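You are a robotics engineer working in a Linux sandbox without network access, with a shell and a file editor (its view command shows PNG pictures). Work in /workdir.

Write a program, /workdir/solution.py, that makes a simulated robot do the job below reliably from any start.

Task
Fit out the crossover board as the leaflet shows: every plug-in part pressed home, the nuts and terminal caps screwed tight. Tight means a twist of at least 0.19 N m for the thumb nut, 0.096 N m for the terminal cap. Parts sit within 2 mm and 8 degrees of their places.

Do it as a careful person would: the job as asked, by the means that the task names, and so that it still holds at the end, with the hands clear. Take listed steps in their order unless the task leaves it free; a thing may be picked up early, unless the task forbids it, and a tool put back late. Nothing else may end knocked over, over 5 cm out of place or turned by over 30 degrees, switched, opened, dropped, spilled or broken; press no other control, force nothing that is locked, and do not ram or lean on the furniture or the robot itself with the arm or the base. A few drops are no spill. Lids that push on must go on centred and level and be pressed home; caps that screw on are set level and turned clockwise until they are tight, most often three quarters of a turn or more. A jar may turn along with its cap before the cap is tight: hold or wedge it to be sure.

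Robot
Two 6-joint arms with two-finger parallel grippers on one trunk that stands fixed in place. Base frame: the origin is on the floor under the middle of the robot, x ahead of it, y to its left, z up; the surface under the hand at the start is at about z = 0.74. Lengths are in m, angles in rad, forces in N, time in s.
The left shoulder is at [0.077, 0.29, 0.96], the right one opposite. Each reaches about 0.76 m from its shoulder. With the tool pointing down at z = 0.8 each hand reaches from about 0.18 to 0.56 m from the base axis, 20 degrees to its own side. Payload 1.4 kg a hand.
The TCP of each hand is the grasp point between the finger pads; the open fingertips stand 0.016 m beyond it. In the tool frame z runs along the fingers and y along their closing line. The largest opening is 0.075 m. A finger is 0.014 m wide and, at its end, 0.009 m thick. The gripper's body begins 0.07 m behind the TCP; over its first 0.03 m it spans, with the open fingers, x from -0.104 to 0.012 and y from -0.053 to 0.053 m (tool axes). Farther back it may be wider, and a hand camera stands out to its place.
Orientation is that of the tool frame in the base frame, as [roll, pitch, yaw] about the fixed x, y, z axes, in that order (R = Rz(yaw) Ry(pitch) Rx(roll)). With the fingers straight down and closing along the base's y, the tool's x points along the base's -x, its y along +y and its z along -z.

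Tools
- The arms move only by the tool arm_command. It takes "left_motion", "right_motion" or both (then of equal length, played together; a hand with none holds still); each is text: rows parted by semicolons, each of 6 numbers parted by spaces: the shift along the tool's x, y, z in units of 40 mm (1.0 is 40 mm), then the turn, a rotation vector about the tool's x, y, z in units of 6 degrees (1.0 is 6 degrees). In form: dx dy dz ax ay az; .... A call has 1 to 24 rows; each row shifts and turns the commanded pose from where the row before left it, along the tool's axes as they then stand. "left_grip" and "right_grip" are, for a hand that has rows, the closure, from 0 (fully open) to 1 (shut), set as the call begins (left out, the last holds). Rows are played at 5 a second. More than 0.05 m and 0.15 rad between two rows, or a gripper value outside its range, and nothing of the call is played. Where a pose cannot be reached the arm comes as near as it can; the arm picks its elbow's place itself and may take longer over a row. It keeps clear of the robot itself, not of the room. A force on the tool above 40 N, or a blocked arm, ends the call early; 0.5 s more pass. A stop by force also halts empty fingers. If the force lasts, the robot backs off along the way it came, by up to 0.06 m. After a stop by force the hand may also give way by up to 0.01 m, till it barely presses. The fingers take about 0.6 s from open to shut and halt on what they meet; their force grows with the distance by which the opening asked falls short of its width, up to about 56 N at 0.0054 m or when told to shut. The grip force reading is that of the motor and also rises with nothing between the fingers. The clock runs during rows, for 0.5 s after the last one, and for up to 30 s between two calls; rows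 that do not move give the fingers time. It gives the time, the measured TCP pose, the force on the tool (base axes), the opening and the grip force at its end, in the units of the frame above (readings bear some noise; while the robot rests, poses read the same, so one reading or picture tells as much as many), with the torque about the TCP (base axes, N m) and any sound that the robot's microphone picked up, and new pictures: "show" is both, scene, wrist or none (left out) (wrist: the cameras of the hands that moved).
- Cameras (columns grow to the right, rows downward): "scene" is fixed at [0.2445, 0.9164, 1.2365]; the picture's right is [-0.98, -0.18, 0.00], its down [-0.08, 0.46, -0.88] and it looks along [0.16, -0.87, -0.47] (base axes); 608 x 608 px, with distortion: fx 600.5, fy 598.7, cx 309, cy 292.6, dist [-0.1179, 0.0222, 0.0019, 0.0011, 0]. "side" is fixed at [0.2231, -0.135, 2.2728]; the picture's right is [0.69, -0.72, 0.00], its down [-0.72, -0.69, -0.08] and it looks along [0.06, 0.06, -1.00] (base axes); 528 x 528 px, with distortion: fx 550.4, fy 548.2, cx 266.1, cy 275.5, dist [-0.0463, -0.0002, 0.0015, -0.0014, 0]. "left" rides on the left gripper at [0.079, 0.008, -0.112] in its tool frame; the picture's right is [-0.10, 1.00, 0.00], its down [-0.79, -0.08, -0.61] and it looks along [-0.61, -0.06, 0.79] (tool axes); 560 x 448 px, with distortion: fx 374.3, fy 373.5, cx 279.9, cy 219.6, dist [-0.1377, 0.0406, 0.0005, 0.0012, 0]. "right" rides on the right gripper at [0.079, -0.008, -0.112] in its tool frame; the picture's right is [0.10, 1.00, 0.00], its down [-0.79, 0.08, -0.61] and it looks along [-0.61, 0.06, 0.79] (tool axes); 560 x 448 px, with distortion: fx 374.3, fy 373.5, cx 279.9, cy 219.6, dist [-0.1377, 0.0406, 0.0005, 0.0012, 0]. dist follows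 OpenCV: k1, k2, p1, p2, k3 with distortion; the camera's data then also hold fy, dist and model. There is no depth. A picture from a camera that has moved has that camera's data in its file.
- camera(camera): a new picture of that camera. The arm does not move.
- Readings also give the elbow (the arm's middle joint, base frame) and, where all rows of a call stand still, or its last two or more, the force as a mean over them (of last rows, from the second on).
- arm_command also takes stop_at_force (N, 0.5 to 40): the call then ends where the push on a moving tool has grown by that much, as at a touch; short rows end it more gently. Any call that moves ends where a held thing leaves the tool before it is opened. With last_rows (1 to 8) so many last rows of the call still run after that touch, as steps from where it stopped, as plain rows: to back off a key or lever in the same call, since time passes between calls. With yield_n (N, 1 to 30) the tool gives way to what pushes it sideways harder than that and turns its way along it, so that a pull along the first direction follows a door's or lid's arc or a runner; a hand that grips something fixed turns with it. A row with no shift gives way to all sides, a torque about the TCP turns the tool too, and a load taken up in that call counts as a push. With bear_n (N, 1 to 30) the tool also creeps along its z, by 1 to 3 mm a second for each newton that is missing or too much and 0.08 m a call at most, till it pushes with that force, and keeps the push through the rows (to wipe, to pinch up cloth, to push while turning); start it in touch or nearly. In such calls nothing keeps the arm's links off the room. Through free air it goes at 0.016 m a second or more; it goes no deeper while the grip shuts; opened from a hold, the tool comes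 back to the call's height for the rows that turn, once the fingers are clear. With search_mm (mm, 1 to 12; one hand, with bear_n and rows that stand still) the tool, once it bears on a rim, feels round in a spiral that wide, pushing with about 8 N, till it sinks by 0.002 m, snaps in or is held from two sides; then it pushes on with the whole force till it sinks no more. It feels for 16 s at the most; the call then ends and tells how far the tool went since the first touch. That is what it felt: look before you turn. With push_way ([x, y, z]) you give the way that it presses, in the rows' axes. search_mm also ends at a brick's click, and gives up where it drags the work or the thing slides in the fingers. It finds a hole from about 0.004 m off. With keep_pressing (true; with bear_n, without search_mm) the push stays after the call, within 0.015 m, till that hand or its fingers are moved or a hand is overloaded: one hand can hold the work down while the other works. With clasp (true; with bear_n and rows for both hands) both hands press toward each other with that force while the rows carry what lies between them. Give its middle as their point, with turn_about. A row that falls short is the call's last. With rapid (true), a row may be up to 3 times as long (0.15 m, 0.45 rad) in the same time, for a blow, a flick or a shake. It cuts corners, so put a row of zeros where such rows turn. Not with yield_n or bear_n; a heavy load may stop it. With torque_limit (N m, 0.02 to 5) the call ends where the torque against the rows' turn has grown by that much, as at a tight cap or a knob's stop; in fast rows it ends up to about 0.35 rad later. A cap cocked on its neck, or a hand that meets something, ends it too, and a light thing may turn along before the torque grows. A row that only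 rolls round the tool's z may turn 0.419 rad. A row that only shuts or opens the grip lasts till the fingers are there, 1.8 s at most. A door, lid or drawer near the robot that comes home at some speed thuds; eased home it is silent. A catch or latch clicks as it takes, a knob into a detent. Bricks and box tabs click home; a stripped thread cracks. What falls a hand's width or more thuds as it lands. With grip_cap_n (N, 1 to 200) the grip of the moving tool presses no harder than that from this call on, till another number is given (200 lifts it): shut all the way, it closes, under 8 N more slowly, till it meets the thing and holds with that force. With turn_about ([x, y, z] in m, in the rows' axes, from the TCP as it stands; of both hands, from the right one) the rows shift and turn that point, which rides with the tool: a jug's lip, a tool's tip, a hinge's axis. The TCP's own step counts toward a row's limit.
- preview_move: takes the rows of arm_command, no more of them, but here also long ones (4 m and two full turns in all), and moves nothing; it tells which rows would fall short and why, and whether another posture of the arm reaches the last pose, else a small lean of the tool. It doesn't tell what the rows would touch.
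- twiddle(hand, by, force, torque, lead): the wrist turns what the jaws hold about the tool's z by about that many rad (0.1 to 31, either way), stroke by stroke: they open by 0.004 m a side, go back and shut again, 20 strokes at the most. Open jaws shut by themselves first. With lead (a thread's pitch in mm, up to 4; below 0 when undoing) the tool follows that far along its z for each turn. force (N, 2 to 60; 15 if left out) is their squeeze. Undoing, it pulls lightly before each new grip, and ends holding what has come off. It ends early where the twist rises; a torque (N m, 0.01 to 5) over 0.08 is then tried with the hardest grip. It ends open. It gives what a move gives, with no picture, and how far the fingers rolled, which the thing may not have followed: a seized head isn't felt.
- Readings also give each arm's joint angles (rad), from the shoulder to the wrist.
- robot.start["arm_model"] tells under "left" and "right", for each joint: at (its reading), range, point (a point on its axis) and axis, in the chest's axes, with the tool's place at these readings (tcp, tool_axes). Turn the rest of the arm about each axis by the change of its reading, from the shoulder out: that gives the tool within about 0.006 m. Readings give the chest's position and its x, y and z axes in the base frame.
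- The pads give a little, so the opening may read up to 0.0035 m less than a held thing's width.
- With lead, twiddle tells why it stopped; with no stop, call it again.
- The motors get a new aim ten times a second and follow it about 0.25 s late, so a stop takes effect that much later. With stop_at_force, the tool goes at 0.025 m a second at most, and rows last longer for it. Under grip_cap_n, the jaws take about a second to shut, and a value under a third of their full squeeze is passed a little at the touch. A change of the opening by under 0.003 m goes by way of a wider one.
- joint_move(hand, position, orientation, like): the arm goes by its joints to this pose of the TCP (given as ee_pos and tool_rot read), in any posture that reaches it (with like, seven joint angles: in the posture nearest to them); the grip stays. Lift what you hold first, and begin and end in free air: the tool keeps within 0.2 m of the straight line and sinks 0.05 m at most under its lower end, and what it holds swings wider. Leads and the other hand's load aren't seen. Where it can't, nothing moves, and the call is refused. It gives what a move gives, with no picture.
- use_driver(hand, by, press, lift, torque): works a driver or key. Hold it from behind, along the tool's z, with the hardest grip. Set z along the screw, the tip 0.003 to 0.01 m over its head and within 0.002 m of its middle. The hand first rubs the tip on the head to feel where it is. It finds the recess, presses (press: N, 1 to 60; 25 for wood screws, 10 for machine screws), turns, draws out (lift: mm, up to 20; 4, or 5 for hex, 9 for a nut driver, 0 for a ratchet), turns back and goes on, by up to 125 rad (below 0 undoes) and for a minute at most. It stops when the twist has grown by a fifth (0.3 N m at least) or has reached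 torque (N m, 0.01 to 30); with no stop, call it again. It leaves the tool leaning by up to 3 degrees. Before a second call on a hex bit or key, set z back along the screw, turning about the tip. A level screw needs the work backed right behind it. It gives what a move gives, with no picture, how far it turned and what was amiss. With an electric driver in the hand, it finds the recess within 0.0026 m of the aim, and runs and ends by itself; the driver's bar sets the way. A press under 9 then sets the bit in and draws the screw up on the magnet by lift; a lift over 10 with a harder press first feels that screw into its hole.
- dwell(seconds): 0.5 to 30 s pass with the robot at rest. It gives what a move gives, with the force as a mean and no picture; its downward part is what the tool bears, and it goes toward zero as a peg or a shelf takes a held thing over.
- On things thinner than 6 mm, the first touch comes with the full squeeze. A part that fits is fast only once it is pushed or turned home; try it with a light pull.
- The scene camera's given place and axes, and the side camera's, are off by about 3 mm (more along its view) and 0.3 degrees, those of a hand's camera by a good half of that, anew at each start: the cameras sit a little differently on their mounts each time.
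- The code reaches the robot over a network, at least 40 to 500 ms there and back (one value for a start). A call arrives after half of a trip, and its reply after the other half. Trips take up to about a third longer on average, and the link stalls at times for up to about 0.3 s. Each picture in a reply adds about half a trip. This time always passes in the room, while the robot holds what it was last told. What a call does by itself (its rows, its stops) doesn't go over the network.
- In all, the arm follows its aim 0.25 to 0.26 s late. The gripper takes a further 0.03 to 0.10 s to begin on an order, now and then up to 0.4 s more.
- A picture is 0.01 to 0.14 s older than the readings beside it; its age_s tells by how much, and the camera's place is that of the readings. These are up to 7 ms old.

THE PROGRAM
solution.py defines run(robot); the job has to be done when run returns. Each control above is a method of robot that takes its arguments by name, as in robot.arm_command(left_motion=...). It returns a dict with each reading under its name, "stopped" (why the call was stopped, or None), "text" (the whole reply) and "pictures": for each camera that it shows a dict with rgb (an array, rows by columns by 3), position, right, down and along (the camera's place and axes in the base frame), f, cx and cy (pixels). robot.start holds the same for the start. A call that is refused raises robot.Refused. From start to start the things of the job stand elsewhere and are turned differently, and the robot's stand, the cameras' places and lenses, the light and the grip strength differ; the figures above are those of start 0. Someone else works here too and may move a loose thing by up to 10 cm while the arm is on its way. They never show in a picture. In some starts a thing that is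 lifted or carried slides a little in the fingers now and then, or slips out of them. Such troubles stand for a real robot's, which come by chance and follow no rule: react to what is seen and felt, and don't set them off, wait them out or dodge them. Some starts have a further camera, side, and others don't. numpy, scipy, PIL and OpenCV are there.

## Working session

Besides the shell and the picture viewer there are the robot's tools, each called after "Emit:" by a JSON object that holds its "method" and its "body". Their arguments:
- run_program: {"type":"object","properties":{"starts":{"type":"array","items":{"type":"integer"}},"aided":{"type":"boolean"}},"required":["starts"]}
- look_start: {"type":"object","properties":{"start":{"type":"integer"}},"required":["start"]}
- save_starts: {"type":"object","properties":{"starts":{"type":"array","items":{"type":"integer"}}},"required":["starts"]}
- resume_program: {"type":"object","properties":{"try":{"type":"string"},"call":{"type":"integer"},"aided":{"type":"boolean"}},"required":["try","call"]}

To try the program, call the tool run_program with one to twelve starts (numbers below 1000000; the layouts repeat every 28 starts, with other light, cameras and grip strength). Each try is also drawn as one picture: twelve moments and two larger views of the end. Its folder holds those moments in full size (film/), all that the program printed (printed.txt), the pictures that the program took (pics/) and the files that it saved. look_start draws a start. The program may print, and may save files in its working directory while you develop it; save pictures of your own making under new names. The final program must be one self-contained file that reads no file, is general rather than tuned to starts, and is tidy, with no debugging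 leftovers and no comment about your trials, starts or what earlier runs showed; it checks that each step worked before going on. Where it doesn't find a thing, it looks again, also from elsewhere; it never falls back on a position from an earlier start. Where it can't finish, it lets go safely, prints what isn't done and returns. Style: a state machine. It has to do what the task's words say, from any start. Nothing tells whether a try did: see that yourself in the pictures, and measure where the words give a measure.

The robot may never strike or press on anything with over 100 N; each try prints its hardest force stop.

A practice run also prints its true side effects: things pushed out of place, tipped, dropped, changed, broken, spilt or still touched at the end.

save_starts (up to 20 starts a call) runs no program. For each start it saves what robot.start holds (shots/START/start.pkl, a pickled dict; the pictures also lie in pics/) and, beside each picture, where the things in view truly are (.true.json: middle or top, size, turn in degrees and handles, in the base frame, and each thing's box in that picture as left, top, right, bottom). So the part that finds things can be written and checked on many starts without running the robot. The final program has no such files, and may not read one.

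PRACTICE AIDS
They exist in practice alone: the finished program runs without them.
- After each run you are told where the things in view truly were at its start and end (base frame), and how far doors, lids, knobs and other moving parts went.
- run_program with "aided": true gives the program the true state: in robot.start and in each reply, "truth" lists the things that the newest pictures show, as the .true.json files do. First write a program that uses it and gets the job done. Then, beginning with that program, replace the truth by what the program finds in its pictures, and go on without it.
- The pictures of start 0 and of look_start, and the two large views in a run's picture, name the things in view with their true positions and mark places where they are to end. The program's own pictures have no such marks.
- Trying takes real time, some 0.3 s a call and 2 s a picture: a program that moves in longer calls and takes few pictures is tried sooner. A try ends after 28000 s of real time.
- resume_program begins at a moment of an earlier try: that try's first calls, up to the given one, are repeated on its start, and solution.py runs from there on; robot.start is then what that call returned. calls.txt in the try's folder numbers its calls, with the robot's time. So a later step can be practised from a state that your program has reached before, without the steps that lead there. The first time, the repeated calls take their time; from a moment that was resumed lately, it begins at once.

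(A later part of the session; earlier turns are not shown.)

```bash
cd /workdir; cat src/k_see.py src/l_work.py
```

```text
from j_grasp import *


# ------------------------------------------------------------------- looking

BENCH = np.array([[TABLE_FRONT + 4, -560], [285, 580]])
LOOKALIKES = (CEMENT, LOAD)


class Looker(Planner):
    """Finds the board, the leaflet and the parts, and measures them."""

    def __init__(self, robot):
        super().__init__(robot)
        self.leaflet = None
        self.spares, self.mistaken = [], []

    def find_leaflet(self, views, margin):
        """Take the leaflet for an obstacle, which reaches margin mm beyond what the views suggest."""
        picture = self.robot.start['pictures']['scene']
        low, high = np.array([(50, -340), (380, 340)])
        if self.leaflet is not None:
            low, high = np.maximum(low, self.leaflet[:2, 3] - 130), np.minimum(high, self.leaflet[:2, 3] + 130)
            points = apply(self.leaflet, leaflet_probes()[0][:, 0])
            views = sorted(views, key=lambda view: -view.sees(view.project(points)).sum())[:8]
        self.leaflet = search_leaflet([View(picture, self.calibration.arms['base'] @ camera_pose(picture))] + views, low, high)
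        self.backdrop = [BACK_OF_BENCH, Solid(self.leaflet @ shift([57, 0, 140]), [62 + margin / 4, 216 + margin, 165])]

    def seat_cameras(self):
        for arm in self.arms:
            view = self.view(arm, self.robot.start['pictures'][arm.side])
            seat, support, information = fit_seat(view, arm.side, arm.opening)
            if support > 0.4:
                self.calibration.seats[arm.side] = (seat, np.linalg.cholesky(information).T)
        self.calibration.fit()

    def lock_on(self, arm):
        """Search a view from high above for the board, and take it as the arm's first sighting."""
        calibration, views = self.calibration, []
        for _ in range(6):
            for joints in self.viewpoints(arm, np.zeros(3), (300, 350), (55, 85), views, (8, 16)):
                views.append(self.view(arm, self.picture(arm.side, self.go_alone(arm, joints))))
                view, fits = views[-1], []
                area = min(3 * calibration.doubt(arm.side, arm.joints), 130)
                for view.pose in search_board(view, area, np.array([-5, -2.5, 0, 2.5, 5]) * DEG)[:4]:
                    fits.append(track_board(view, FITTINGS, 8) or (None, None, 0))
                view.pose, information, good = max(fits, key=lambda fit: fit[2])[:3]
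                if good >= 40:
                    calibration.add(arm.side, arm.joints, arm.sense, view.pose, information)
                    calibration.fit(4)
                    return view
                view.pose = arm.pose @ arm.mount
        raise Trouble('the board is not to be found')

    def calibrate(self, arm, count):
        """Look at the board in the postures about which the least is known."""
        views = []
        for _ in range(count):
            target = np.array([0, self.random.uniform(-70, 70), 0])
            choices = self.viewpoints(arm, target, (190, 260), (50, 88), count=40)
            if choices:
                doubts = np.array([self.calibration.doubt(arm.side, joints) for joints in choices])
                views.append(self.look_from(arm, choices[np.argmin(np.abs(doubts - 4))]))
        return views

    def find_board(self):
        self.seat_cameras()
        self.find_leaflet([], 80)
        views = []
        for arm in self.arms:
            views.append(self.lock_on(arm))
            self.find_leaflet(views, 60)
            views += self.calibrate(arm, 5)
        return views

    def nearer_arm(self, point):
        return min(self.arms, key=lambda arm: norm(self.calibration.arms[arm.side]['origin'][:3, 3] - point))

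    def survey(self, area, views=()):
        """Add views until each spot of an area of the table has been seen from two sides."""
        spots = np.stack(np.meshgrid(*map(np.arange, area[0] + 5, area[1], (25, 25)), TABLE + 8), -1).reshape(-1, 3)
        spots = spots[gaps(np.c_[spots, np.zeros(len(spots))][:, None], self.backdrop) > 10]
        views, lens = list(views), {arm: self.view(arm, self.robot.start['pictures'][arm.side]) for arm in self.arms}

        def shows(view):
            return view.sees(view.project(spots)) & (norm(spots - view.eye) < 430) & (unit(view.eye - spots)[:, 2] > 0.68)

        wanted = np.maximum(2 - sum((shows(view) for view in views), np.zeros(len(spots))), 0)
        for _ in range(26):
            if np.sum(wanted ** 2) <= 0.015 * len(spots):
                break
            side = spots[np.argmax(wanted * (2000 + spots[:, 1])), 1]
            targets = self.random.choice(spots, 3, p=unit(wanted * np.exp((spots[:, 1] - side).clip(None, 0) / 120)) ** 2)
            options = []
            for target in targets:
                arm = self.nearer_arm(target)
                for joints in self.viewpoints(arm, target, (250, 340), (55, 88), aims=(0, 14), count=8):
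                    lens[arm].pose = self.calibration.camera(arm.side, joints)
                    fresh = min([norm(view.eye - lens[arm].eye) for view in views] + [80]) / 80
                    options.append((fresh * shows(lens[arm]) @ wanted ** 2, arm, joints))
            gain, arm, joints = max(options, key=lambda option: option[0], default=(0, None, None))
            if gain:
                views.append(self.look_from(arm, joints))
                wanted = np.maximum(wanted - shows(views[-1]), 0)
            else:
                wanted[norm(spots[:, None] - targets).min(1) < 40] = 0
        return views

    def take_stock(self, area, views):
        """Replace what is known of the loose parts in an area of the table by what the views show."""
        x, y = np.meshgrid(*map(np.arange, area[0], area[1], (3.0, 3.0)), indexing='ij')
        grid = np.stack([x, y, np.where((np.abs(x) < 95) & (np.abs(y) < 150), 8, -6)], -1)
        dots = np.concatenate([grid, 0 * grid[..., :1]], -1)[..., None, :]
        outside = [part for part in self.loose() + self.spares
                   if not np.all((part.pose[:2, 3] > area[0] + 10) & (part.pose[:2, 3] < area[1] - 10))]
        self.parts, self.spares = [part for part in self.parts if part not in self.loose()], []
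        total, weights = colour_maps(views, grid, self.backdrop[1:] + self.things())
        total *= ((gaps(dots, self.backdrop[1:]) > 12) & (x > TABLE_FRONT + 8))[..., None]
        for colours in (HUES, ('black', 'white'), ('grey',)):
            total *= gaps(dots, self.things())[..., None] > 4
            kinds = [kind for kind in KINDS if kind.colour in colours and self.missing(kind)]
            found = [self.sight(kind, *spot, views) for kind in kinds
                     for spot in colour_spots(kind, total, weights, grid, self.missing(kind) + (3 if colours is HUES else 5))]
            found += [part for part in outside if part.kind in kinds]
            for part in sorted(filter(None, found), key=lambda part: -part.score):
                if not self.is_taken(part):
                    (self.parts if self.missing(part.kind) else self.spares).append(part)

    def loose(self):
        return [part for part in self.parts if not part.place and part.in_hand is None]

    def missing(self, kind):
        return max(sum(place.kind is kind for place in PLACES) - sum(part.kind is kind for part in self.parts), 0)

    def is_taken(self, part):
        """Whether something else is known to be where the part seems to lie."""
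        middle, lying = part.pose[:3, 3], [each for each in self.parts if each.in_hand is None]
        core = place_balls(part.pose, part_balls(part.kind) * [0.55, 0.55, 0.55, 0])
        return (gaps(core, [each.solids[0] for each in lying if not each.rough]) < -1
                or any(norm(each.pose[:2, 3] - middle[:2]) < 16 for each in lying)
                or any(kind is part.kind and norm(spot - middle) < 12 for kind, spot in self.mistaken))

    def sight(self, kind, spot, clarity, views):
        """The part near the spot, as the two best views show it, if it is there."""
        ring, solids = spot + norm(kind.half) * np.array([EX, EY, -EX, -EY]), BOARD + RAILS + self.things()
        merits = [view.sees(view.project(ring)).mean() ** 2 * view.scale(spot) * unit(view.eye - spot)[2] ** 2 for view in views]
        views, fits = [views[k] for k in np.argsort(merits)[::-1][:2] if merits[k] > 0.2], []
        for view in views:
            pose, support = self.fit_resting(kind, [view], spot, 13 if kind.colour == 'grey' else 9, solids, 2)
            fits.append((support, likeness(kind, pose, [view], solids), pose))
        if not fits:
            return None
        support, colour = np.mean([fit[:2] for fit in fits], 0)
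        part = Part(kind, max(fits, key=lambda fit: fit[0])[2], support + colour + clarity, support < 0.64)
        self.find_pins(part, views, solids)
        return part if support > 0.3 and colour > 0.15 and support + colour > 0.62 else None

    @staticmethod
    def fit_resting(kind, views, spot, reach, solids, count):
        """The best fit to the views of a part that rests on the table, the board or a rail, and its support."""
        x, y = spot[:2]
        edge = gaps(np.array([[x, y, -1, 0]]), BOARD + RAILS)
        levels = [TABLE] * bool(edge > -0.5 or max(abs(x) - 90, abs(y) - 145) > 0) + [0] * bool(edge < reach)
        poses = np.concatenate([resting_poses(kind, x, y, level) for level in levels])
        moves = square_grid(reach, 1.5, (-1.5, 1.5) if len(views) > 1 else (0,))
        scores = outline_scores(kind, views, poses, moves, solids)
        if not kind.pitch:
            scores *= 0.85 + 0.15 * poses[:, 2, 2:3]
        fits = [fit_part(kind, views, pose, spread_along(inv(pose), [5, 5, 2], [1, 1, 8]), solids, (4, 3, 2))[:2]
                for pose in best_few(poses, moves, scores, count)]
        return max(fits, key=lambda fit: fit[1])

    @staticmethod
    def fit_leaning(kind, views, spot, solids):
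        """The best fit to the views of a part in any attitude, and its support."""
        poses, moves = leaning_poses(kind, spot), square_grid(10, 2, np.arange(-8, 15, 2))
        fits = [fit_part(kind, views, pose, spread_along(np.eye(4), [4] * 3, [10] * 3), solids, (6, 4, 3, 2))[:2]
                for pose in best_few(poses, moves, outline_scores(kind, views, poses, moves, solids, 1.0), 10)]
        corners = np.c_[body_edges(kind)[0][:, -1], np.zeros(len(body_edges(kind)[0]))]
        sunk = [-gaps(place_balls(pose, corners), [TABLE_TOP] + BOARD + RAILS) for pose, _ in fits]
        return max(((pose, support - 0.04 * max(depth - 2, 0)) for (pose, support), depth in zip(fits, sunk)), key=lambda fit: fit[1])

    @staticmethod
    def find_pins(part, views, solids):
        """Turn the part's pose so that it has its pins where the views show them; a part without pins is taken top up."""
        variants = pin_variants(part.kind, part.pose)
        if part.kind.pitch:
            evidence = pin_evidence(part.kind, views, variants, solids)
            part.pose = variants[np.argmax(evidence)]
            rivals = variants[:, :3, 2] @ part.pose[:3, 2] < 0.5
            part.pins_known = evidence.max() > max(evidence[rivals].max() + 4, 1.5) and not part.kind.round
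        elif part.pose[2, 2] < -0.5:
            part.pose = variants[-1]

    def measure(self, part, views, leaning):
        """Fit a loose part, or one that looks like it, to close views; tell whether they bear it out."""
        spot, fits = part.pose[:3, 3], []
        solids = BOARD + RAILS + [solid for solid in self.things(part) if solid.distance(spot) > 2]
        unfitted = [kind for kind in LOOKALIKES if any(place.kind is kind and not self.filled(place) for place in PLACES)]
        for kind in unfitted if part.kind in unfitted and not part.sure else [part.kind]:
            pose, support = self.fit_resting(kind, views, spot, 12, solids, 5)
            if leaning:
                other, better = self.fit_leaning(kind, views, spot, solids)
                pose, support = (other, better) if better > support + 0.04 else (pose, support)
            fits.append((support, kind, pose))
        support, kind, pose = max(fits, key=lambda fit: fit[0] + 0.03 * (fit[1] is part.kind))
        colour = likeness(kind, pose, views, solids)
        if support < 0.42 or colour < (0.0 if kind in LOOKALIKES and support > 0.6 else 0.12 if kind is LOAD else 0.25):
            return False
        part.kind, part.pose, part.score, part.rough = kind, pose, support + colour + 1, support < 0.68 and not leaning
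        part.sure = support > 0.68
        self.find_pins(part, views, solids)
        return True

    def filled(self, place):
        return next((part for part in self.parts if part.place is place), None)

    def inspect(self, part):
        """Look at a loose part from close by, and tell whether it is there."""
        arm, views, there = self.nearer_arm(part.pose[:3, 3]), [], False
        for count in (2, 1):
            for _ in range(count):
                views += [self.look_from(arm, joints) for joints in self.viewpoints(arm, part.pose[:3, 3], apart_from=views)]
            there = bool(views) and self.measure(part, views, count == 1)
            propped = gaps(place_balls(part.pose, part_balls(part.kind)), BOARD + RAILS + self.things(part)) < 3
            if there and not (part.rough or propped):
                break
        for other in self.parts:
            if there and other.rough and norm(other.pose[:3, 3] - part.pose[:3, 3]) < 70:
                self.measure(other, views, True)
        return there
from k_see import *


# ------------------------------------------------------------------ handling

FULL_GRIP, GENTLE_GRIP = 200, 20


class Handler(Looker):
    """Picks parts up, looks at them in the hand, passes them on and lays them aside."""

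    @property
    def holder(self):
        return next((arm for arm in self.arms if arm.load), None)

    def refit(self, kind, view, pose, spread, solids=()):
        """Fit a part to one view; if that comes out poorly, try again from poses farther off."""
        best = fit_part(kind, [view], pose, spread, solids, (8, 5, 3, 2))[:2]
        sight = unit(apply(inv(pose), view.eye))
        for _ in range(20):
            if best[1] > 0.62:
                break
            step = self.random.normal(0, 2.5, 6) @ spread
            step[:3] -= sight * (sight @ step[:3])
            fit = fit_part(kind, [view], pose @ twist(step), spread, solids, (8, 5, 3, 2))[:2]
            best = fit if fit[1] > best[1] + 0.07 else best
        return best

    def check_hold(self, arm, view, shifts=(2, 0.4, 2), turns=(0.7, 4, 0.7)):
        """Measure with a hand's own camera how the part sits in its fingers; returns how well the view bears that out."""
        part = arm.load
        pose, support = self.refit(part.kind, view, arm.pose @ part.in_hand, spread_along(inv(part.in_hand), shifts, turns))
        if support > 0.35:
            part.in_hand = inv(arm.pose) @ pose
        return support

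    def close_in(self, arm, tool):
        arm.clear_opening = arm.opening
        for back, speed in ((10, 0.4), (0, 0.15)):
            self.slide(arm, tool @ shift([0, 0, -back]), speed, hold=1)
            if norm(self.settle(arm, tool @ shift([0, 0, -back]))) > 4.5:
                raise Trouble('the fingers have met something')

    def take(self, arm, part, widths, force=FULL_GRIP):
        """Shut the fingers on a part that is between the widths wide; it comes to lie in the middle between them."""
        self.grip(arm, 0, hold=1 if force == FULL_GRIP else 4, grip_cap_n=force)
        if not widths[0] - 4.5 < arm.opening < widths[1] + 1.5:
            raise Trouble(f'the fingers have missed the {part.kind.name}')
        part.in_hand = inv(arm.pose) @ part.pose
        part.in_hand[1, 3] = -(arm.opening + 1.5 - np.abs(part.in_hand[1, :3]) @ part.kind.size) / 2 * np.round(-part.in_hand[1, 2])
        for each in self.arms:
            each.load = part if each is arm else None

    def let_go(self, arm):
        part, arm.load = arm.load, None
        part.pose, part.in_hand = arm.pose @ part.in_hand, None
        arm.clear_opening = arm.opening + 2 * MARGINS[2] + 2

    def withdraw(self, arm, rise=30, **options):
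        """Take a hand out of a tight spot: with a load it rises, without one it opens and backs off."""
        if not arm.load and arm.opening < arm.clear_opening - 1.5:
            self.play({arm: arm.joints[None]}, {arm: arm.clear_opening}, hold=1, grip_cap_n=FULL_GRIP)
        goal = shift([0, 0, rise]) @ arm.pose if arm.load else arm.pose @ shift([0, 0, -APPROACH + 5])
        path = np.clip(arm.solve(between(arm.pose, goal, 8)), JOINT_LOW, JOINT_HIGH)
        self.anchor(arm)
        arm.clear_opening = None
        return self.follow({arm: path}, 0.3, hold=1, **options)

    def pick_up(self, arm, part, grasp):
        kind, grasps = part.kind, Grasps(part.kind, grasp[None])
        width, margin = grasps.width[0], self.margins(arm, part, grasps)[0][0]
        square = np.abs(grasp[2, 1]) < 0.02 and (kind.round or np.abs(grasp[:2, 1]).max() > 0.999)
        reply = self.go_alone(arm, arm.solve(part.pose @ grasp @ shift([0, 0, -APPROACH])), min(width + 2 * margin, OPEN))
        view, solids = self.look(arm, reply), BOARD + RAILS + self.things(part)
        pose, support = self.refit(kind, view, part.pose, spread_along(inv(part.pose), [2, 2, 0.7], [0.5, 0.5, 2]), solids)
        if support < 0.3 or norm((pose - part.pose)[:3, 3]) > 6 or (kind.colour in HUES and likeness(kind, pose, [view], solids) < 0.1):
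            raise Trouble(f'the {kind.name} is not where it was')
        part.pose = pose
        self.close_in(arm, pose @ grasp)
        self.take(arm, part, (width, width) if square else (min(kind.size), width), FULL_GRIP if square else GENTLE_GRIP)
        view = self.look(arm, self.withdraw(arm, show='wrist'))
        return self.check_hold(arm, view) if square else self.check_hold(arm, view, (2, 2, 1), (2, 4, 8))

    def present(self, arm, used):
        """Hold a part up to the other hand's camera so that its pins show, from a side not yet used; returns that view."""
        part, viewer = arm.load, self.other(arm)
        kind, grasp = part.kind, inv(part.in_hand)
        hand, body = Hand(grasp, arm.opening), Solid(np.eye(4), kind.half, kind.round)
        pins = np.vstack([pin_strokes(kind).reshape(-1, 3) * end for end in ((1,) if kind.round else (1, -1))])
        sides = turn(2, self.random.uniform(-np.pi, np.pi, 100)) @ turn(1, np.arccos(self.random.uniform(-0.8, 0.8, 100)))
        merits = [np.mean(~hand.hides(160 * way, pins) & ~body.hides(160 * way, pins)) - abs(way[2] + 0.6 * kind.round)
                  - np.mean(hand.hides(160 * way, part_balls(kind)[:, :3])) - 0.5 * sum(way @ side > 0.85 for side in used)
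                  for way in sides[:, :3, 2]]
        draw = lambda low, high: self.random.uniform(low, high, 6000)
        for count in (6, 30):
            cameras = (sides[self.random.choice(np.argsort(merits)[-count:], 6000)] @ shift(draw(160, 200)[:, None] * EZ)
                       @ turn(0, np.pi) @ turn(2, draw(-np.pi, np.pi)) @ turn(0, -draw(4, 16) * DEG))
            for offer, watch in self.meetings(arm, grasp, cameras @ inv(viewer.mount), 0):
                if self.room_between(arm, offer, viewer, watch) > 22:
                    return self.look(viewer, self.travel({arm: offer, viewer: watch}, {viewer: OPEN}, show='wrist'))
        raise Trouble(f'the {kind.name} cannot be held up to a camera')

    def examine(self, arm):
        """Find out with both hands' cameras how the part sits in the fingers, and where it has its pins."""
        part, used, evidence = arm.load, [], 0
        kind, variants = part.kind, pin_variants(part.kind, np.eye(4))
        for _ in range(3):
            view = self.present(arm, used)
            pose, support = self.refit(kind, view, arm.pose @ part.in_hand, spread_along(inv(part.in_hand), [2.5] * 3, [1.5, 4, 1.5]))
            used.append(unit(apply(inv(pose), view.eye)))
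            if self.check_hold(arm, self.look(arm)) < 0.5 < support:
                part.in_hand = inv(arm.pose) @ pose
            if not kind.pitch:
                return
            evidence = evidence + support * pin_evidence(kind, [view], pose @ variants)
            best = variants[np.argmax(evidence)]
            alike = (np.abs(variants[:, :3, 1] @ best[:3, 1]) > 0.85) & (variants[:, :3, 2] @ best[:3, 2] > 0.5)
            if evidence.max() > max(evidence[~alike].max() + 1.5, 1) and len(used) > kind.round:
                break
        if kind.round:
            turns = wrap(untwist(inv(best) @ variants[alike])[:, 5], np.pi)
            best = best @ turn(2, np.average(turns, weights=np.maximum(evidence[alike] - 0.6 * evidence.max(), 0) + 1e-9))
        part.in_hand, part.pins_known = part.in_hand @ best, True

    def hand_over(self, giver, taken):
        taker, part = self.other(giver), giver.load
        width, before = Grasps(part.kind, taken[None]).width[0], part.in_hand
        offer, wait = next(self.meetings(giver, inv(before), taken), (None, None))
        if offer is None:
            raise Trouble('the hands cannot meet')
        reply = self.travel({giver: offer, taker: wait}, {taker: width + 2 * MARGINS[1]}, show='wrist')
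        views = [self.look(arm, reply) for arm in (giver, taker)]
        self.check_hold(giver, views[0])
        if hands_apart(part.kind, inv(part.in_hand), Grasps(part.kind, taken[None]))[0] < 0.5:
            return False
        part.pose, support = self.refit(part.kind, views[1], giver.pose @ part.in_hand, spread_along(np.eye(4), [1.5] * 3, [1] * 3))
        if support < 0.25:
            raise Trouble(f'the {part.kind.name} is not where it should be')
        self.close_in(taker, part.pose @ taken)
        self.take(taker, part, (width, width))
        giver.clear_opening, taker.clear_opening = giver.opening + 2 * MARGINS[2] + 2, None
        self.grip(giver, giver.clear_opening, grip_cap_n=FULL_GRIP)
        reply = self.follow({arm: self.line(arm, arm.pose @ shift([0, 0, -25])) for arm in self.arms}, 0.3, show='wrist')
        giver.clear_opening = None
        self.check_hold(taker, self.look(taker, reply))
        return True

    def lay_aside(self, arm, place):
        """Put the part on the open table, if that can be done, where it can be taken from to the place."""
        part = arm.load
        goal = (arm.pose[:3, 3] + place.pose[:3, 3]) / 2 if part.kind.pitch else place.pose[:3, 3]
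        poses = list(islice(self.free_places(arm, part, goal), 12))
        if not poses:
            raise Trouble(f'there is no room for the {part.kind.name}')
        pose = next((pose for pose in poses if self.best_way(Part(part.kind, pose), place)), poses[0])
        reply = self.go_alone(arm, arm.solve(shift([0, 0, 28]) @ pose @ inv(part.in_hand)))
        self.check_hold(arm, self.look(arm, reply))
        arm.clear_opening = arm.opening
        self.slide(arm, shift([0, 0, 0.5]) @ pose @ inv(part.in_hand), 0.2, hold=1)
        self.press(arm, part.in_hand[:3, 3], [0, 0, -2], rows=2)
        self.let_go(arm)
        self.withdraw(arm)
```

```bash
cd /workdir; cat src/m_fit.py src/n_main.py; cat dev/harness.py dev/trace.py dev/state.py
```

```text
from l_work import *


# ------------------------------------------------------------------- fitting

THREAD_PITCH = 0.8
LIGHT_GRIP = 10


def chance_to_enter(kind, guesses, spots, blur):
    """The chance that a part goes in at each of the spots, if the right one is each of the guesses (x, y and turn)."""
    off = np.abs(guesses - spots[..., None, :])
    miss = np.hypot(off[..., 0] + off[..., 2] * kind.pitch / 2, off[..., 1])
    return 0.45 - 0.45 * np.tanh((miss - (1.1 if kind.pitch else 1.5 if kind.torque else 2.2)) / blur)


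class Fitter(Handler):
    """Plugs parts in, sets them on their studs and screws them down."""

    @staticmethod
    def offset(arm, pose):
        """Where the part in the hand is from a pose: x, y and turn, and its height."""
        off = untwist(inv(pose) @ arm.pose @ arm.load.in_hand)
        return off[[0, 1, 5]], off[2]

    def touch_down(self, arm, pose, spot, top, bottom):
        """Lower the part at a spot near the pose, from the height top until it rests or reaches the height bottom."""
        part = arm.load
        heights = np.concatenate([[top] * 2, np.arange(top, bottom, -2.0), [bottom]])
        path = arm.solve(pose @ shift([[*spot[:2], z] for z in heights]) @ turn(2, spot[2]) @ inv(part.in_hand))
        strain = arm.strain(path[-1], part.in_hand[:3, 3], [0, 0, -2.2])
        self.play({arm: np.vstack([(arm.aim + arm.joints) / 2, arm.joints, path, path[-1] + np.outer([0.5, 1], strain)])}, hold=2)

    def press_home(self, arm, pose):
        """Press a plug-in part that rests on its socket, and tell whether it has gone home and holds."""
        point, rest = arm.load.in_hand[:3, 3], self.offset(arm, pose)[1]
        for force in (17, 25):
            if 'snap' in self.press(arm, point, [0, 0, -force])['text']:
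                return True
            if self.offset(arm, pose)[1] > rest - 0.2 * force - 2:
                return False
        self.press(arm, point, [0, 0, 4], rows=4)
        return self.offset(arm, pose)[1] < rest - 4.5

    def find_way_in(self, arm, place, pose):
        """Set the part down at the likeliest spots, one after the other, until it goes into its socket or onto its stud."""
        kind, lift = place.kind, place.lift
        turn_doubt = (5 if kind.round else 1.2) * DEG * bool(kind.pitch)
        guesses = self.random.standard_t(4, (1500, 3)) * [1.1, 1.1, turn_doubt]
        weights, bias, spot = np.ones(len(guesses)), np.zeros(3), np.zeros(3)
        for _ in range(14):
            self.touch_down(arm, pose, spot + bias, lift + 5, lift - (2 if kind.pitch else 7))
            landed, height = self.offset(arm, pose)
            if not kind.pitch and height < lift - 3:
                return landed
            chances = chance_to_enter(kind, guesses, landed, 0.5)
            choices = chance_to_enter(kind, guesses, guesses[:200], 1.0) @ weights
            if kind.pitch and chances @ weights > 0.2 * choices.max():
                if self.press_home(arm, pose):
                    return landed
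            if not kind.pitch or chances @ weights > 0.2 * choices.max():
                weights *= 1 - chances
            bias += 0.6 * np.clip(spot - landed, -3, 3)
            spot = guesses[np.argmax(chance_to_enter(kind, guesses, guesses[:200], 1.0) @ weights)]
        raise Trouble(f'the {kind.name} does not go in')

    def put_in(self, arm, place):
        """Take the part in the hand to its place; a nut or cap is given its first turn."""
        part, kind = arm.load, place.kind
        (cost,), (pose,), (span,) = self.fitting(arm, place, Grasps(kind, inv(part.in_hand)[None]))
        if not np.isfinite(cost):
            raise Trouble(f'the {kind.name} cannot be fitted from this grasp')
        reply = self.go_alone(arm, arm.solve(shift([0, 0, place.lift + 13]) @ pose @ inv(part.in_hand)))
        if self.check_hold(arm, self.look(arm, reply), (1.5, 0.4, 1.5)) < 0.35:
            raise Trouble(f'the {kind.name} has moved in the fingers')
        arm.clear_opening = arm.opening
        landed, point = self.find_way_in(arm, place, pose), part.in_hand[:3, 3]
        height = self.offset(arm, pose)[1]
        if kind.torque:
            self.swing(arm, shift([0, 0, height]) @ pose, inv(part.in_hand), 0, -span, push=2, speed=1, torque_limit=0.1)
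        elif not kind.pitch:
            self.touch_down(arm, pose, landed * 0.5, height, -1)
            if self.offset(arm, pose)[1] > 3:
                self.press(arm, point, [0, 0, -6])
            if self.offset(arm, pose)[1] > 3:
                raise Trouble(f'the {kind.name} does not go down')
        self.press(arm, point, [0, 0, 0])
        self.let_go(arm)
        part.pose, part.place, part.rough = shift([0, 0, height * bool(kind.torque)]) @ pose, place, False
        return self.look(arm, self.withdraw(arm, show='wrist'))

    def swing(self, arm, pose, grasp, start, end, push=0.0, wait=0, speed=1.8, **options):
        """Turn the hand round a part at the pose, after wait rows for the fingers; returns the reply."""
        rows = pace({arm: arm.solve(pose @ turn(2, np.linspace(start, end, 20)) @ grasp)}, speed)[arm]
        aims = arm.aims(rows) + arm.strain(rows, inv(grasp)[:3, 3], [0, 0, -push])
        return self.play({arm: np.vstack([arm.aim] * wait + [aims])}, hold=1, rapid=speed > 1, **options)

    @staticmethod
    def swung(arm, pose, grasp):
        """How far the hand has turned clockwise from the pose."""
        now = inv(pose) @ arm.pose @ inv(grasp)
        return (0.5 - np.arctan2(now[1, 0], now[0, 0])) % (2 * np.pi) - 0.5

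    def screw_down(self, part):
        """Turn a nut or cap that sits on its stud, stroke by stroke, until it is tight."""
        place, kind = part.place, part.kind
        grasps, options = head_grasps(kind), []
        for arm in self.arms:
            costs, poses, spans = self.fitting(arm, place, grasps)
            best = np.argmin(costs + grasps.cost)
            options.append((costs[best] + grasps.cost[best], arm, grasps.poses[best], poses[best], spans[best]))
        cost, arm, grasp, seat, span = min(options, key=lambda option: option[0])
        if not np.isfinite(cost):
            raise Trouble(f'the {kind.name} is out of reach')
        height, wide = part.pose[2, 3] - seat[2, 3], kind.size[0] + 2 * MARGINS[0]
        pose = shift([0, 0, height]) @ seat
        self.look(arm, self.go_alone(arm, arm.solve(pose @ grasp @ shift([0, 0, -APPROACH])), wide))
        self.close_in(arm, pose @ grasp)
        arm.trim = np.eye(4)
        for stroke in range(int((height + 3) / THREAD_PITCH * 2 * np.pi / span) + 3):
            reply = self.swing(arm, pose, grasp, 0, -span, push=1.5 * (stroke == 0), wait=4,
                               grips={arm: 0}, grip_cap_n=LIGHT_GRIP, torque_limit=0.1)
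            if arm.opening < kind.size[0] - 5:
                raise Trouble(f'the {kind.name} is not on its stud')
            if (reply['stopped'] or height < -1) and self.wrench(arm, kind, pose, grasp, span):
                part.pose = place.pose
                return self.look(arm, self.withdraw(arm, show='wrist'))
            angle = self.swung(arm, pose, grasp)
            height -= THREAD_PITCH * angle / (2 * np.pi)
            part.pose = pose = shift([0, 0, max(height, 0)]) @ seat
            self.swing(arm, pose, grasp, -angle, 0, wait=2, grips={arm: wide})
        raise Trouble(f'the {kind.name} does not get tight')

    def wrench(self, arm, kind, pose, grasp, span):
        """Twist with the full grip for as long as the stroke lasts; tell whether the part has stopped turning."""
        point = inv(grasp)[:3, 3]
        self.grip(arm, 0, grip_cap_n=FULL_GRIP, hold=2)
        angle = self.swung(arm, pose, grasp)
        while angle < span - 6 * DEG:
            self.press(arm, point, [0, 0, 0], [0, 0, -0.75], rows=2)
            before, angle = angle, self.swung(arm, pose, grasp)
            if angle - before < 0.4 * DEG:
                self.press(arm, point, [0, 0, 0])
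                return True
        self.press(arm, point, [0, 0, 0])
        return False
from m_fit import *
from collections import Counter
from enum import Enum, auto


# --------------------------------------------------------- the state machine

class State(Enum):
    FIND_BOARD = auto()
    CHOOSE = auto()
    LOCATE = auto()
    SEARCH = auto()
    PICK = auto()
    EXAMINE = auto()
    DECIDE = auto()
    SET_DOWN = auto()
    FIT = auto()
    TIGHTEN = auto()
    RECOVER = auto()
    REVIEW = auto()
    FINISH = auto()
    END = auto()


MOST_FAILURES = 12


class Job:
    """Fits out the board place by place. Each state is a method of the same name that returns the next state."""

    def __init__(self, robot):
        self.rig = Fitter(robot)
        self.done, self.failures = set(), Counter()
        self.place = self.part = self.last_seen = None
        self.passes = self.reviews = 0

    def run(self):
        state = State.FIND_BOARD
        while state is not State.END:
            state = self.step(state)

    def step(self, state):
        try:
            return getattr(self, state.name.lower())()
        except Trouble as trouble:
            print(f'{state.name}: {trouble}')
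            self.failures[self.place] += 1
            if self.part:
                self.part.failures += 1
            return State.RECOVER if self.failures[self.place] < MOST_FAILURES + 4 else State.FINISH

    def find_board(self):
        rig = self.rig
        views = rig.survey(BENCH, rig.find_board())
        rig.find_leaflet(views, 0)
        rig.take_stock(BENCH, views)
        return State.CHOOSE

    def choose(self):
        """Go on with the first open place in the leaflet's order; a nut needs its coil."""
        self.part = None
        for self.place in PLACES:
            below = [place for place in PLACES if (place.x, place.y) == (self.place.x, self.place.y) and place.z < self.place.z]
            if self.place not in self.done and self.failures[self.place] < MOST_FAILURES and self.done.issuperset(below):
                return State.TIGHTEN if self.rig.filled(self.place) else State.LOCATE
        self.place = None
        return State.REVIEW

    def locate(self):
        rig, kind = self.rig, self.place.kind
        parts = [part for part in rig.loose() if part.kind is kind or (kind in LOOKALIKES and part.kind in LOOKALIKES and not part.sure)]
        if not parts:
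            return State.SEARCH
        self.part = part = min(parts, key=lambda part: (part.kind is not kind, part.failures, -part.score))
        if not rig.inspect(part):
            rig.parts.remove(part)
            rig.mistaken.append((part.kind, part.pose[:3, 3]))
            self.last_seen = part.pose[:3, 3]
            return State.SEARCH
        part.sure |= part.kind is not kind
        return State.PICK if part.kind is kind else State.LOCATE

    def search(self):
        """Look around where a part was last seen, or else over the whole bench."""
        rig, area = self.rig, BENCH
        if self.last_seen is None:
            rig.mistaken.clear()
        else:
            area = np.clip(self.last_seen[:2] + [[-140], [140]], *BENCH)
        self.failures[self.place] += 1 if self.last_seen is not None else 2
        self.last_seen = None
        rig.take_stock(area, rig.survey(area))
        return State.CHOOSE

    def pick(self):
        """Take the part up; if it cannot be reached, move the nearest one away."""
        rig, self.passes = self.rig, 0
        way = rig.best_way(self.part, self.place)
        start = way[0] if way else rig.best_shift(self.part)
        if start is None:
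            middle = self.part.pose[:3, 3]
            others = [part for part in rig.loose() if part is not self.part and norm(part.pose[:3, 3] - middle) < 90]
            self.part = min(others, key=lambda part: norm(part.pose[:3, 3] - middle) + 30 * part.failures, default=None)
            start = self.part and rig.inspect(self.part) and rig.best_shift(self.part)
        if not start:
            raise Trouble(f'the {self.place.kind.name} cannot be reached')
        support = rig.pick_up(start[0], self.part, start[1])
        if not way:
            return State.SET_DOWN
        return State.EXAMINE if support < 0.45 or (self.part.kind.pitch and not self.part.pins_known) else State.DECIDE

    def examine(self):
        self.rig.examine(self.rig.holder)
        return State.DECIDE

    def decide(self):
        """Fit the part from the present grasp if that will do; else pass it to the other hand, or lay it aside."""
        rig, arm, part = self.rig, self.rig.holder, self.part
        most = max(4 - self.passes, 0) if part.kind.pitch or not part.upright else 0
        way = rig.plan_way(self.place, {arm: Grasps(part.kind, inv(part.in_hand)[None])}, min(most, 3))[0]
        if way is None:
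            return State.SET_DOWN
        if len(way) == 1:
            return State.FIT
        self.passes += 1
        rig.hand_over(arm, way[1][1])
        return State.DECIDE

    def set_down(self):
        self.failures[self.place] += 1
        self.rig.lay_aside(self.rig.holder, self.place)
        return State.CHOOSE

    def fit(self):
        view = self.rig.put_in(self.rig.holder, self.place)
        if not self.place.kind.torque:
            self.done.add(self.place)
        return State.CHOOSE

    def tighten(self):
        view = self.rig.screw_down(self.rig.filled(self.place))
        self.done.add(self.place)
        return State.CHOOSE

    def recover(self):
        """Get the hands clear, and find out what they still hold."""
        rig = self.rig
        rig.call('dwell', seconds=0.6)
        for arm in rig.arms:
            if arm.has_lost_load:
                rig.parts.remove(arm.load)
                arm.load, self.last_seen = None, arm.pose[:3, 3]
        for arm in rig.arms:
            if arm.clear_opening is not None:
                rig.withdraw(arm, self.rise(arm))
        if rig.leaflet is None or not rig.parts and not self.place:
            return State.FIND_BOARD
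        if not rig.holder:
            return State.CHOOSE if self.last_seen is None else State.SEARCH
        return State.SET_DOWN if self.part.kind is not self.place.kind or self.part.failures % 4 == 0 else State.EXAMINE

    def rise(self, arm):
        """How far a hand has to rise for its part to clear the place."""
        return np.clip(self.place.mouth + 40 - arm.pose[2, 3], 20, 60)

    def review(self):
        return State.FINISH

    def finish(self):
        rig = self.rig
        try:
            rig.travel({arm: PARKED[arm.side] for arm in rig.arms})
        except Trouble as trouble:
            print(f'The arms could not be parked: {trouble}')
        for place in PLACES:
            if place not in self.done:
                print(f'Not done: the {place.kind.name} at x = {place.x} mm, y = {place.y} mm on the board')
        return State.END


def run(robot):
    Job(robot).run()
import pickle
import time
import traceback
import sys
import numpy as np
np.set_printoptions(precision=2, suppress=True, linewidth=200)
LOGF = [None]


def log(*a):
    if LOGF[0] is None:
        LOGF[0] = open('log.txt', 'w')
    LOGF[0].write(' '.join(map(str, a)) + '\n'); LOGF[0].flush()


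class Recorder:
    """Passes calls on to the robot and records them (pictures lie in pics/)."""

    def __init__(self, robot):
        self._robot = robot
        self.start = robot.start
        self.Refused = robot.Refused
        self.count = 0
        self.last = robot.start
        self._file = open('calls.pkl', 'wb')
        self._save('start', {}, robot.start)

    def _save(self, name, args, reply):
        if isinstance(reply, dict):
            reply = dict(reply)
            reply['pictures'] = {k: {a: b for a, b in p.items() if a != 'rgb'} for k, p in reply.get('pictures', {}).items()}
        pickle.dump((name, args, reply), self._file)
        self._file.flush()

    def __getattr__(self, name):
        def call(**args):
            try:
                reply = getattr(self._robot, name)(**args)
            except self._robot.Refused as e:
                self._save(name, args, 'REFUSED ' + str(e))
                log('REFUSED', name, e)
                raise
            self.count += 1
            self.last = reply
            self._save(name, args, reply)
            return reply
        return call
def _wrap(cls, name, after=None, before=None):
    old = getattr(cls, name)
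    def new(self, *a, **k):
        note = before(self, *a, **k) if before else None
        out = old(self, *a, **k)
        if after: after(self, out, note, *a, **k)
        return out
    setattr(cls, name, new)
def _at(m): return f'#{m.robot.count}'
def _r(x, n=1): return np.round(np.array(x, float), n).tolist()
def _step(j, state):
    log(f'{_at(j.rig)} t{getattr(j.rig, "clock", 0):.0f} cpu{time.process_time():.0f} {state.name}', j.place.kind.name if j.place and state.name in ('LOCATE', 'TIGHTEN', 'SEARCH') else '') if state.name != 'CHOOSE' else 0
_wrap(Job, 'step', before=_step)
def _call(m, out, note, *a, **k):
    m.clock = out['clock']; m.reply = out
    x = [l.strip() for l in out['text'].splitlines() if 'heard' in l]
    if x or (out['stopped'] and 'torque grew' not in out['stopped']): log('   ', _at(m), x, out['stopped'] or '')
_wrap(Rig, 'call', _call)
_wrap(Looker, 'take_stock', lambda m, o, n, area, v: log('    stock', len(v), [(p.kind.name[:6], _r(p.pose[:2, 3], 0), _r(p.score)) for p in m.loose() if np.all((p.pose[:2, 3] > area[0]) & (p.pose[:2, 3] < area[1]))]))
_wrap(Looker, 'measure', lambda m, o, n, p, v, l: log('    measure', p.kind.name, len(v), o, _r(p.pose[:3, 3]), 'up', _r(p.pose[2, :3], 2), 'score', _r(p.score - 1, 2), 'rough' * bool(p.rough), 'pins' * bool(p.pins_known)))
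_wrap(Handler, 'refit', lambda m, o, n, kind, view, pose, *a: log('    refit', _at(m), _r(o[1], 2), _r(show(inv(pose) @ o[0]))))
_wrap(Handler, 'pick_up', before=lambda m, arm, p, g: log('    pick', arm.side, 'closing', _r(g[:3, 1], 2), 'z', _r(g[:3, 2], 2), 'at', _r(g[:3, 3]), 'down', _r((p.pose @ g)[2, 2], 2)))
_wrap(Handler, 'take', lambda m, o, n, arm, p, w, *a: log('    took', _at(m), arm.side, _r(w), _r(arm.opening)))
_wrap(Handler, 'hand_over', before=lambda m, arm, g: log('    pass', 'closing', _r(g[:3, 1], 2), 'z', _r(g[:3, 2], 2), 'at', _r(g[:3, 3])))
_wrap(Handler, 'examine', lambda m, o, n, arm: log('    examined', _r(show(inv(n) @ arm.load.in_hand))), lambda m, arm: arm.load.in_hand)
_wrap(Handler, 'lay_aside', lambda m, o, n, *a: log('    laid', _r(n.pose[:3, 3])), lambda m, arm, pl: arm.load)
def _settle(m, o, n, arm, pose):
    if norm(o) > 1.5: log('    settle', _at(m), _r(o))
_wrap(Rig, 'settle', _settle)
def _td(m, o, n, arm, pose, spot, *a):
    off, z = m.offset(arm, pose); log('    touch', _at(m), 'aim', _r(spot * [1, 1, 57.3]), 'got', _r(off * [1, 1, 57.3]), 'z', _r(z))
_wrap(Fitter, 'touch_down', _td)
def _ph(m, o, n, arm, pose):
    off, z = m.offset(arm, pose); log('      press', o, _r(off * [1, 1, 57.3]), 'z', _r(z), 'F', _r(arm.force))
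_wrap(Fitter, 'press_home', _ph)
def _lg(m, arm):
    pl = min(PLACES, key=lambda p: norm(p.pose[:3, 3] - (arm.pose @ arm.load.in_hand)[:3, 3]))
    log('    release', arm.side, 'off', _r((arm.pose @ arm.load.in_hand)[:3, 3] - pl.pose[:3, 3]), 'tool x', _r(arm.pose[:3, 0], 2), 'z', _r(arm.pose[:3, 2], 2))
_wrap(Handler, 'let_go', before=_lg)
def _sw(m, o, n, arm, pose, grasp, a, b, **k):
    if o['stopped'] or (b < a and k.get('push')): log('    swing', _at(m), arm.side, _r((a - b) / DEG), 'got', _r(m.swung(arm, pose, grasp) / DEG), 'z', _r(pose[2, 3]), 'tilt', _r(grasp[2, 2], 2), 'op', _r(arm.opening), 'stopped' * bool(o['stopped']))
_wrap(Fitter, 'swing', _sw)
def _pr(m, o, n, arm, point, force, torque=(0, 0, 0), **k):
    if torque[2]: log('      twist', _at(m), torque[2], 'moved', _r(show(inv(n) @ arm.pose)[5]), 'T', _r(o[arm.side + '_wrist_torque'], 2), 'lag', _r((arm.aim - arm.joints)[5] * 1e3, 0))
_wrap(Rig, 'press', _pr, lambda m, arm, *a, **k: arm.pose)
def _seen(m, view, n, arm_or_part, place=None):
    place = place or arm_or_part.place; part = m.filled(place); solids = BOARD + m.things(part)
    pose, s, _ = fit_part(place.kind, [view], part.pose, spread_along(np.eye(4), [1, 1, 3], [1, 1, 2]), solids)
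    log('    seen', _r(s, 2), _r(likeness(place.kind, pose, [view], solids), 2), _r(pose[:3, 3] - place.pose[:3, 3]))
_wrap(Fitter, 'put_in', _seen); _wrap(Fitter, 'screw_down', _seen)
def show(T): v = untwist(T); return np.r_[v[:3], v[3:] / DEG]
_print = print
def print(*a): log('!!!', *a); _print(*a)
def run(robot):
    job = Job(Recorder(robot))
    try: job.run()
    except Exception: log(traceback.format_exc())
    log('end', job.rig.robot.count, job.rig.clock, time.process_time())
"""Replay a run and pickle the rig's state (at calls, or on entering methods) so it can be loaded under the current sources."""
import sys,pickle,io,copy
sys.path[:0]=['/workdir/dev','/workdir/src']
def save(run,uptos,methods=()):
    import replay as RP
    def prepare(S,R):
        def hook(cls,name,always):
            old=getattr(cls,name)
            def new(self,*a,**k):
                if always or R.n in uptos: dump(self,R.n,name*always,a if always else ())
                return old(self,*a,**k)
            setattr(cls,name,new)
        hook(S.Rig,'call',False);hook(S.Mover,'picture',False)
        for name in methods: hook(S.Fitter,name,True)
    def dump(m,n,name,a):
        d={k:v for k,v in m.__dict__.items() if k not in('robot','reply')};d['args']=a
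        pickle.dump(d,open(f'/tmp/state_{run.split("_")[0]}_{run.split("start")[1]}_{n}{name}.pkl','wb'));print('saved',n,name,flush=True)
    RP.replay(run,max(uptos),prepare=prepare)
def load(run,n):
    import n_main as N, replay as RP,os
    class U(pickle.Unpickler):
        def find_class(s,mod,name): return getattr(N,name) if mod=='sol' else super().find_class(mod,name)
    f=f'/tmp/state_{run.split("_")[0]}_{run.split("start")[1]}_{n}.pkl'
    d=U(open(f if os.path.exists(f) else f'/tmp/state_{run[:3]}_{n}.pkl','rb')).load()
    m=N.Fitter.__new__(N.Fitter);m.__dict__.update(d);m.robot=RP.Replay(run)
    def fix(x):
        if isinstance(x,N.Place): return next(q for q in N.PLACES if (q.x,q.y,q.z)==(x.x,x.y,x.z))
        if isinstance(x,N.Kind): return next(k for k in N.KINDS if k.name==x.name)
        if isinstance(x,N.Part): x.kind=fix(x.kind);x.place=fix(x.place)
        return x
    for p in m.parts+m.spares: fix(p)
    m.args=[fix(a) for a in d.get('args',())]
    return m
if __name__=='__main__': save(sys.argv[1],[int(a) for a in sys.argv[2:] if a.isdigit()],[a for a in sys.argv[2:] if not a.isdigit()])
```

```bash
cd /workdir; cat dev/t50.py; echo ------; cat dev/t53.py; echo -----; cat dev/replay.py; ls /tmp/state_*; ls runs; cat dev/t39.py; echo ----; cat dev/t42.py
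```

```text
from state import *
from n_main import *
np.set_printoptions(precision=2,suppress=True,linewidth=200)
m=load('018_start14',342)
print(m.calibration.arms['base'])
for p in m.loose(): print(p.kind.name,p.pose[:3,3],p.pose[:3,2],p.pose[:3,1],p.rough)
for part in [p for p in m.loose() if p.kind in (NUT,BOX)]:
  for fam in (square_grasps(part),makeshift_grasps(part)):
    for arm in m.arms:
        g=fam;n=[len(g)]
        tips = apply(part.pose @ g.poses, np.array([[-7, 0, FINGER_TIP], [7, 0, FINGER_TIP]]))
        g = g[tips[..., 2].min(1) > TABLE + 0.5];n.append(len(g))
        g0=g
        g = g.plus(m.posture_cost(arm, part.pose @ g.poses, 30));n.append(len(g))
        T=part.pose@g.poses;ob=m.obstacles(part)
        balls = hand_balls(0) + np.multiply.outer(np.minimum(g.width+6, OPEN), hand_balls(1) - hand_balls(0))
        balls[..., 3] += np.clip(0.08 * (6 - balls[..., 2]), 0, 6)
        there = np.concatenate([apply(T, balls[:, :, :3]), balls[:, :, 3:]], -1)
        ped=gaps(there,ob[1:2]);oth=gaps(there,ob[2:]);lk=gaps(arm.links(m.calibration.joints(arm.side,T))[:,1:],ob)
        print(part.kind.name,arm.side,n,'ped ok',(ped>1).sum(),'oth ok',(oth>1).sum(),'links',(lk>8).sum(),'all',((ped>1)&(oth>1)&(lk>8)).sum())
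        s=np.minimum(ped,np.minimum(oth*3,lk-7))
        for k in np.argsort(-s)[:4]: print('    ',ped[k].round(1),oth[k].round(1),lk[k].round(1),'y',T[k,:3,1],'z',T[k,:3,2],'x',T[k,:3,0],m.calibration.joints(arm.side,T[k]))
------
from state import *
from n_main import *
from sdata import crop
from mont import mont
np.set_printoptions(precision=2,suppress=True,linewidth=200)
m=load(sys.argv[1],sys.argv[2]);area,views=m.args
name=sys.argv[3];P=np.array([float(a) for a in sys.argv[4:6]]+[-7])
sight=m.sight
def s2(kind,spot,cl,views):
    p=sight(kind,spot,cl,views)
    if name in kind.name or norm(spot-P)<25: print(kind.name,spot,round(cl,2),p and (p.pose[:3,3],round(p.score,2),p.pose[2,2].round(1)))
    return p
m.sight=s2
m.take_stock(area,views)
print([(p.kind.name,p.pose[:2,3].round()) for p in m.loose()]);print('spares',[(p.kind.name,p.pose[:2,3].round(),round(p.score,2)) for p in m.spares])
ims=[crop(v,P) for v in views if v.sees(v.project(P))]
cv2.imwrite('/tmp/o.png',np.hstack(ims[:7]))
-----
import sys,os,importlib.util,tempfile
sys.path.insert(0,'/workdir/dev')
from rec import calls,load
import numpy as np
class Done(BaseException): pass
class Replay:
    class Refused(Exception): pass
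    def __init__(s,run,upto=None):
        s.C=calls(run);s.n=0;s.upto=upto or len(s.C)-1;s.start=s.full(0)
    def full(s,n):
        r=dict(s.C[n][2]);r['pictures']={k:load(p) for k,p in r['pictures'].items()};return r
    def __getattr__(s,name):
        def call(**a):
            if s.n>=s.upto: raise Done()
            s.n+=1
            if s.C[s.n][0]!=name: print('DIVERGED at',s.n,s.C[s.n][0],name);raise Done()
            if isinstance(s.C[s.n][2],str): raise s.Refused(s.C[s.n][2])
            return s.full(s.n)
        return call
def module(path):
    spec=importlib.util.spec_from_file_location('sol',path);S=importlib.util.module_from_spec(spec);sys.modules['sol']=S;spec.loader.exec_module(S);return S
def replay(run,upto=None,path=None,prepare=None):
    """Returns the module, the rig, and the views (call number, side, view)."""
    d=f'/workdir/runs/{run}';S=module(path or d+'/solution.py');R=Replay(run,upto);rigs=[];views=[]
    init,view=S.Rig.__init__,S.Rig.view
    def init2(self,*a): rigs.append(self);init(self,*a)
    def view2(self,arm,p): v=view(self,arm,p);v.file=p['file'];views.append((R.n,arm.side,v));return v
    S.Rig.__init__,S.Rig.view=init2,view2
    if prepare: prepare(S,R)
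    here=os.getcwd();os.makedirs('/tmp/replay',exist_ok=True);os.chdir('/tmp/replay')
    try: S.run(R)
    except Done: pass
    os.chdir(here);return S,rigs[0],views
/tmp/state_018_14_338.pkl
/tmp/state_018_14_338take_stock.pkl
/tmp/state_018_14_45take_stock.pkl
/tmp/state_018_310.pkl
/tmp/state_018_342.pkl
/tmp/state_018_344.pkl
/tmp/state_018_45.pkl
/tmp/state_018_89.pkl
002_start1
004_start0
005_start0
005_start1
005_start3
005_start9
006_start0
007_start0
007_start2
007_start7
008_start0
009_start0
009_start7
010_start25
011_start0
012_start14
013_start14
014_start14
015_start0
015_start13
016_start1
016_start10
016_start17
016_start20
016_start24
016_start27
016_start4
016_start51
017_start14
018_start14
019_start14
020_start14
021_start14
022_start14
023_start14
from sdata import *
from replay import Replay
runs=sys.argv[1:] or sorted(os.path.basename(p) for p in glob.glob('/workdir/runs/01[56]_*'))
def setup(r):
    views,close,truth,back,base=sdata(r)
    if r.endswith('51'): views=views[1:]
    m=Looker(Replay(r));c=m.calibration;c.state[:4]=(untwist(inv(base))[[0,1,2,5]]-c.USUAL[:4])/c.SPREAD[:4];c.arms=c.unpack(c.state)
    return m,views,close,truth
if __name__=='__main__':
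  ims=[]
  for r in runs:
    m,views,close,truth=setup(r);t=time.time()
    m.find_leaflet([],80);l0=m.leaflet[:2,3];m.find_leaflet(views[:1],60);l1=m.leaflet[:2,3];m.find_leaflet(views,0);t1=time.time()
    m.take_stock(BENCH,views);t2=time.time()
    for t_,vs in close:
        A=sum(np.eye(3)-np.outer(d,d) for d in [v.rays(np.array([280.,150])) for v in vs]);c=[c for k,c,tt in truth if tt==t_][0]
        cands=[p for p in m.parts if p.kind.name==t_['name'] or (p.kind in LOOKALIKES and NAMED[t_['name']] in LOOKALIKES)]
        p=min(cands,key=lambda p:norm(p.pose[:3,3]-c));k0=p.kind.name;d=norm(p.pose[:3,3]-c);ok=m.measure(p,vs,True)
        print('    ',t_['name'],t_['tilt'],k0,'->',p.kind.name,round(d),ok,np.round(m.last[:2],2),[(f[1].name[:4],round(float(f[0]),2)) for f in m.last[2]],p.pins_known)
    print(r,l0,l1,m.leaflet[:2,3],f'{t1-t:.1f} {t2-t1:.1f}',len(m.parts),[(p.kind.name[:6],round(float(p.score),2)) for p in m.parts if p.rough or p.score<1.6])
    for p in sorted(m.parts,key=lambda p:KINDS.index(p.kind)):
        c=p.pose[:3,3];ring=c+22*np.array([EX,EY,-EX,-EY]);v=max(views,key=lambda v:v.sees(v.project(ring)).mean()**2*v.scale(c)*unit(v.eye-c)[2]**2)
        ims.append(crop(v,c,p.kind,p.pose,n=80,half=34))
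    ims+=[np.zeros((80,80,3),np.uint8)]*(18-len(m.parts))
    pickle.dump((m.leaflet,[(p.kind.name,p.pose,p.score,p.rough) for p in m.parts]),open(f'/tmp/stock_{r}.pkl','wb'))
  mont(ims,'t.png',18)
----
from t39 import *
def stock(r):
    m,views,close,truth=setup(r)
    m.leaflet,P=pickle.load(open(f'/tmp/stock_{r}.pkl','rb'));m.backdrop=[BACK_OF_BENCH, Solid(m.leaflet @ shift([57, 0, 140]), [62, 216, 165])]
    m.parts=[Part(NAMED[p[0]],*p[1:3],False) for p in P]
    return m
if __name__=='__main__':
  for r in runs:
    m=stock(r);print(r)
    for place in PLACES:
        res=[]
        for part in [p for p in m.loose() if p.kind is place.kind]:
            t=time.process_time();starts={arm:m.pick_grasps(arm,part,square_grasps(part)) for arm in m.arms};t1=time.process_time()
            way,cost=m.plan_way(place,starts,3 if place.kind.pitch else 0);t2=time.process_time()
            res.append((cost,part,way,[len(g) for g in starts.values()],t1-t,t2-t1))
            if way: break
        if not res: continue
        cost,part,way,n,ta,tb=res[-1]
        if not way:
          for lean in (0,12,-12):
            t=time.process_time();mk={arm:m.pick_grasps(arm,part,makeshift_grasps(part,lean*DEG)) for arm in m.arms}
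            print('       makeshift',lean,[(a.side,len(g),g.cost[:1],g.poses[:1,:3,1],(part.pose@g.poses[:1])[:,2,2]) for a,g in mk.items() if len(g)],round(time.process_time()-t,1))
            if sum(map(len,mk.values()))>5: break
        print(f'  {place.kind.name[:12]:12}',part.pose[:3,3].round(),'up',part.pose[2,:3].round(1),n,f'{cost:.1f} t {ta:.1f} {tb:.1f}',len(res),[(a.side[0],g[:3,2].round(1).tolist()) for a,g in way or []],flush=True)
        part.place=place;part.pose=place.pose
```

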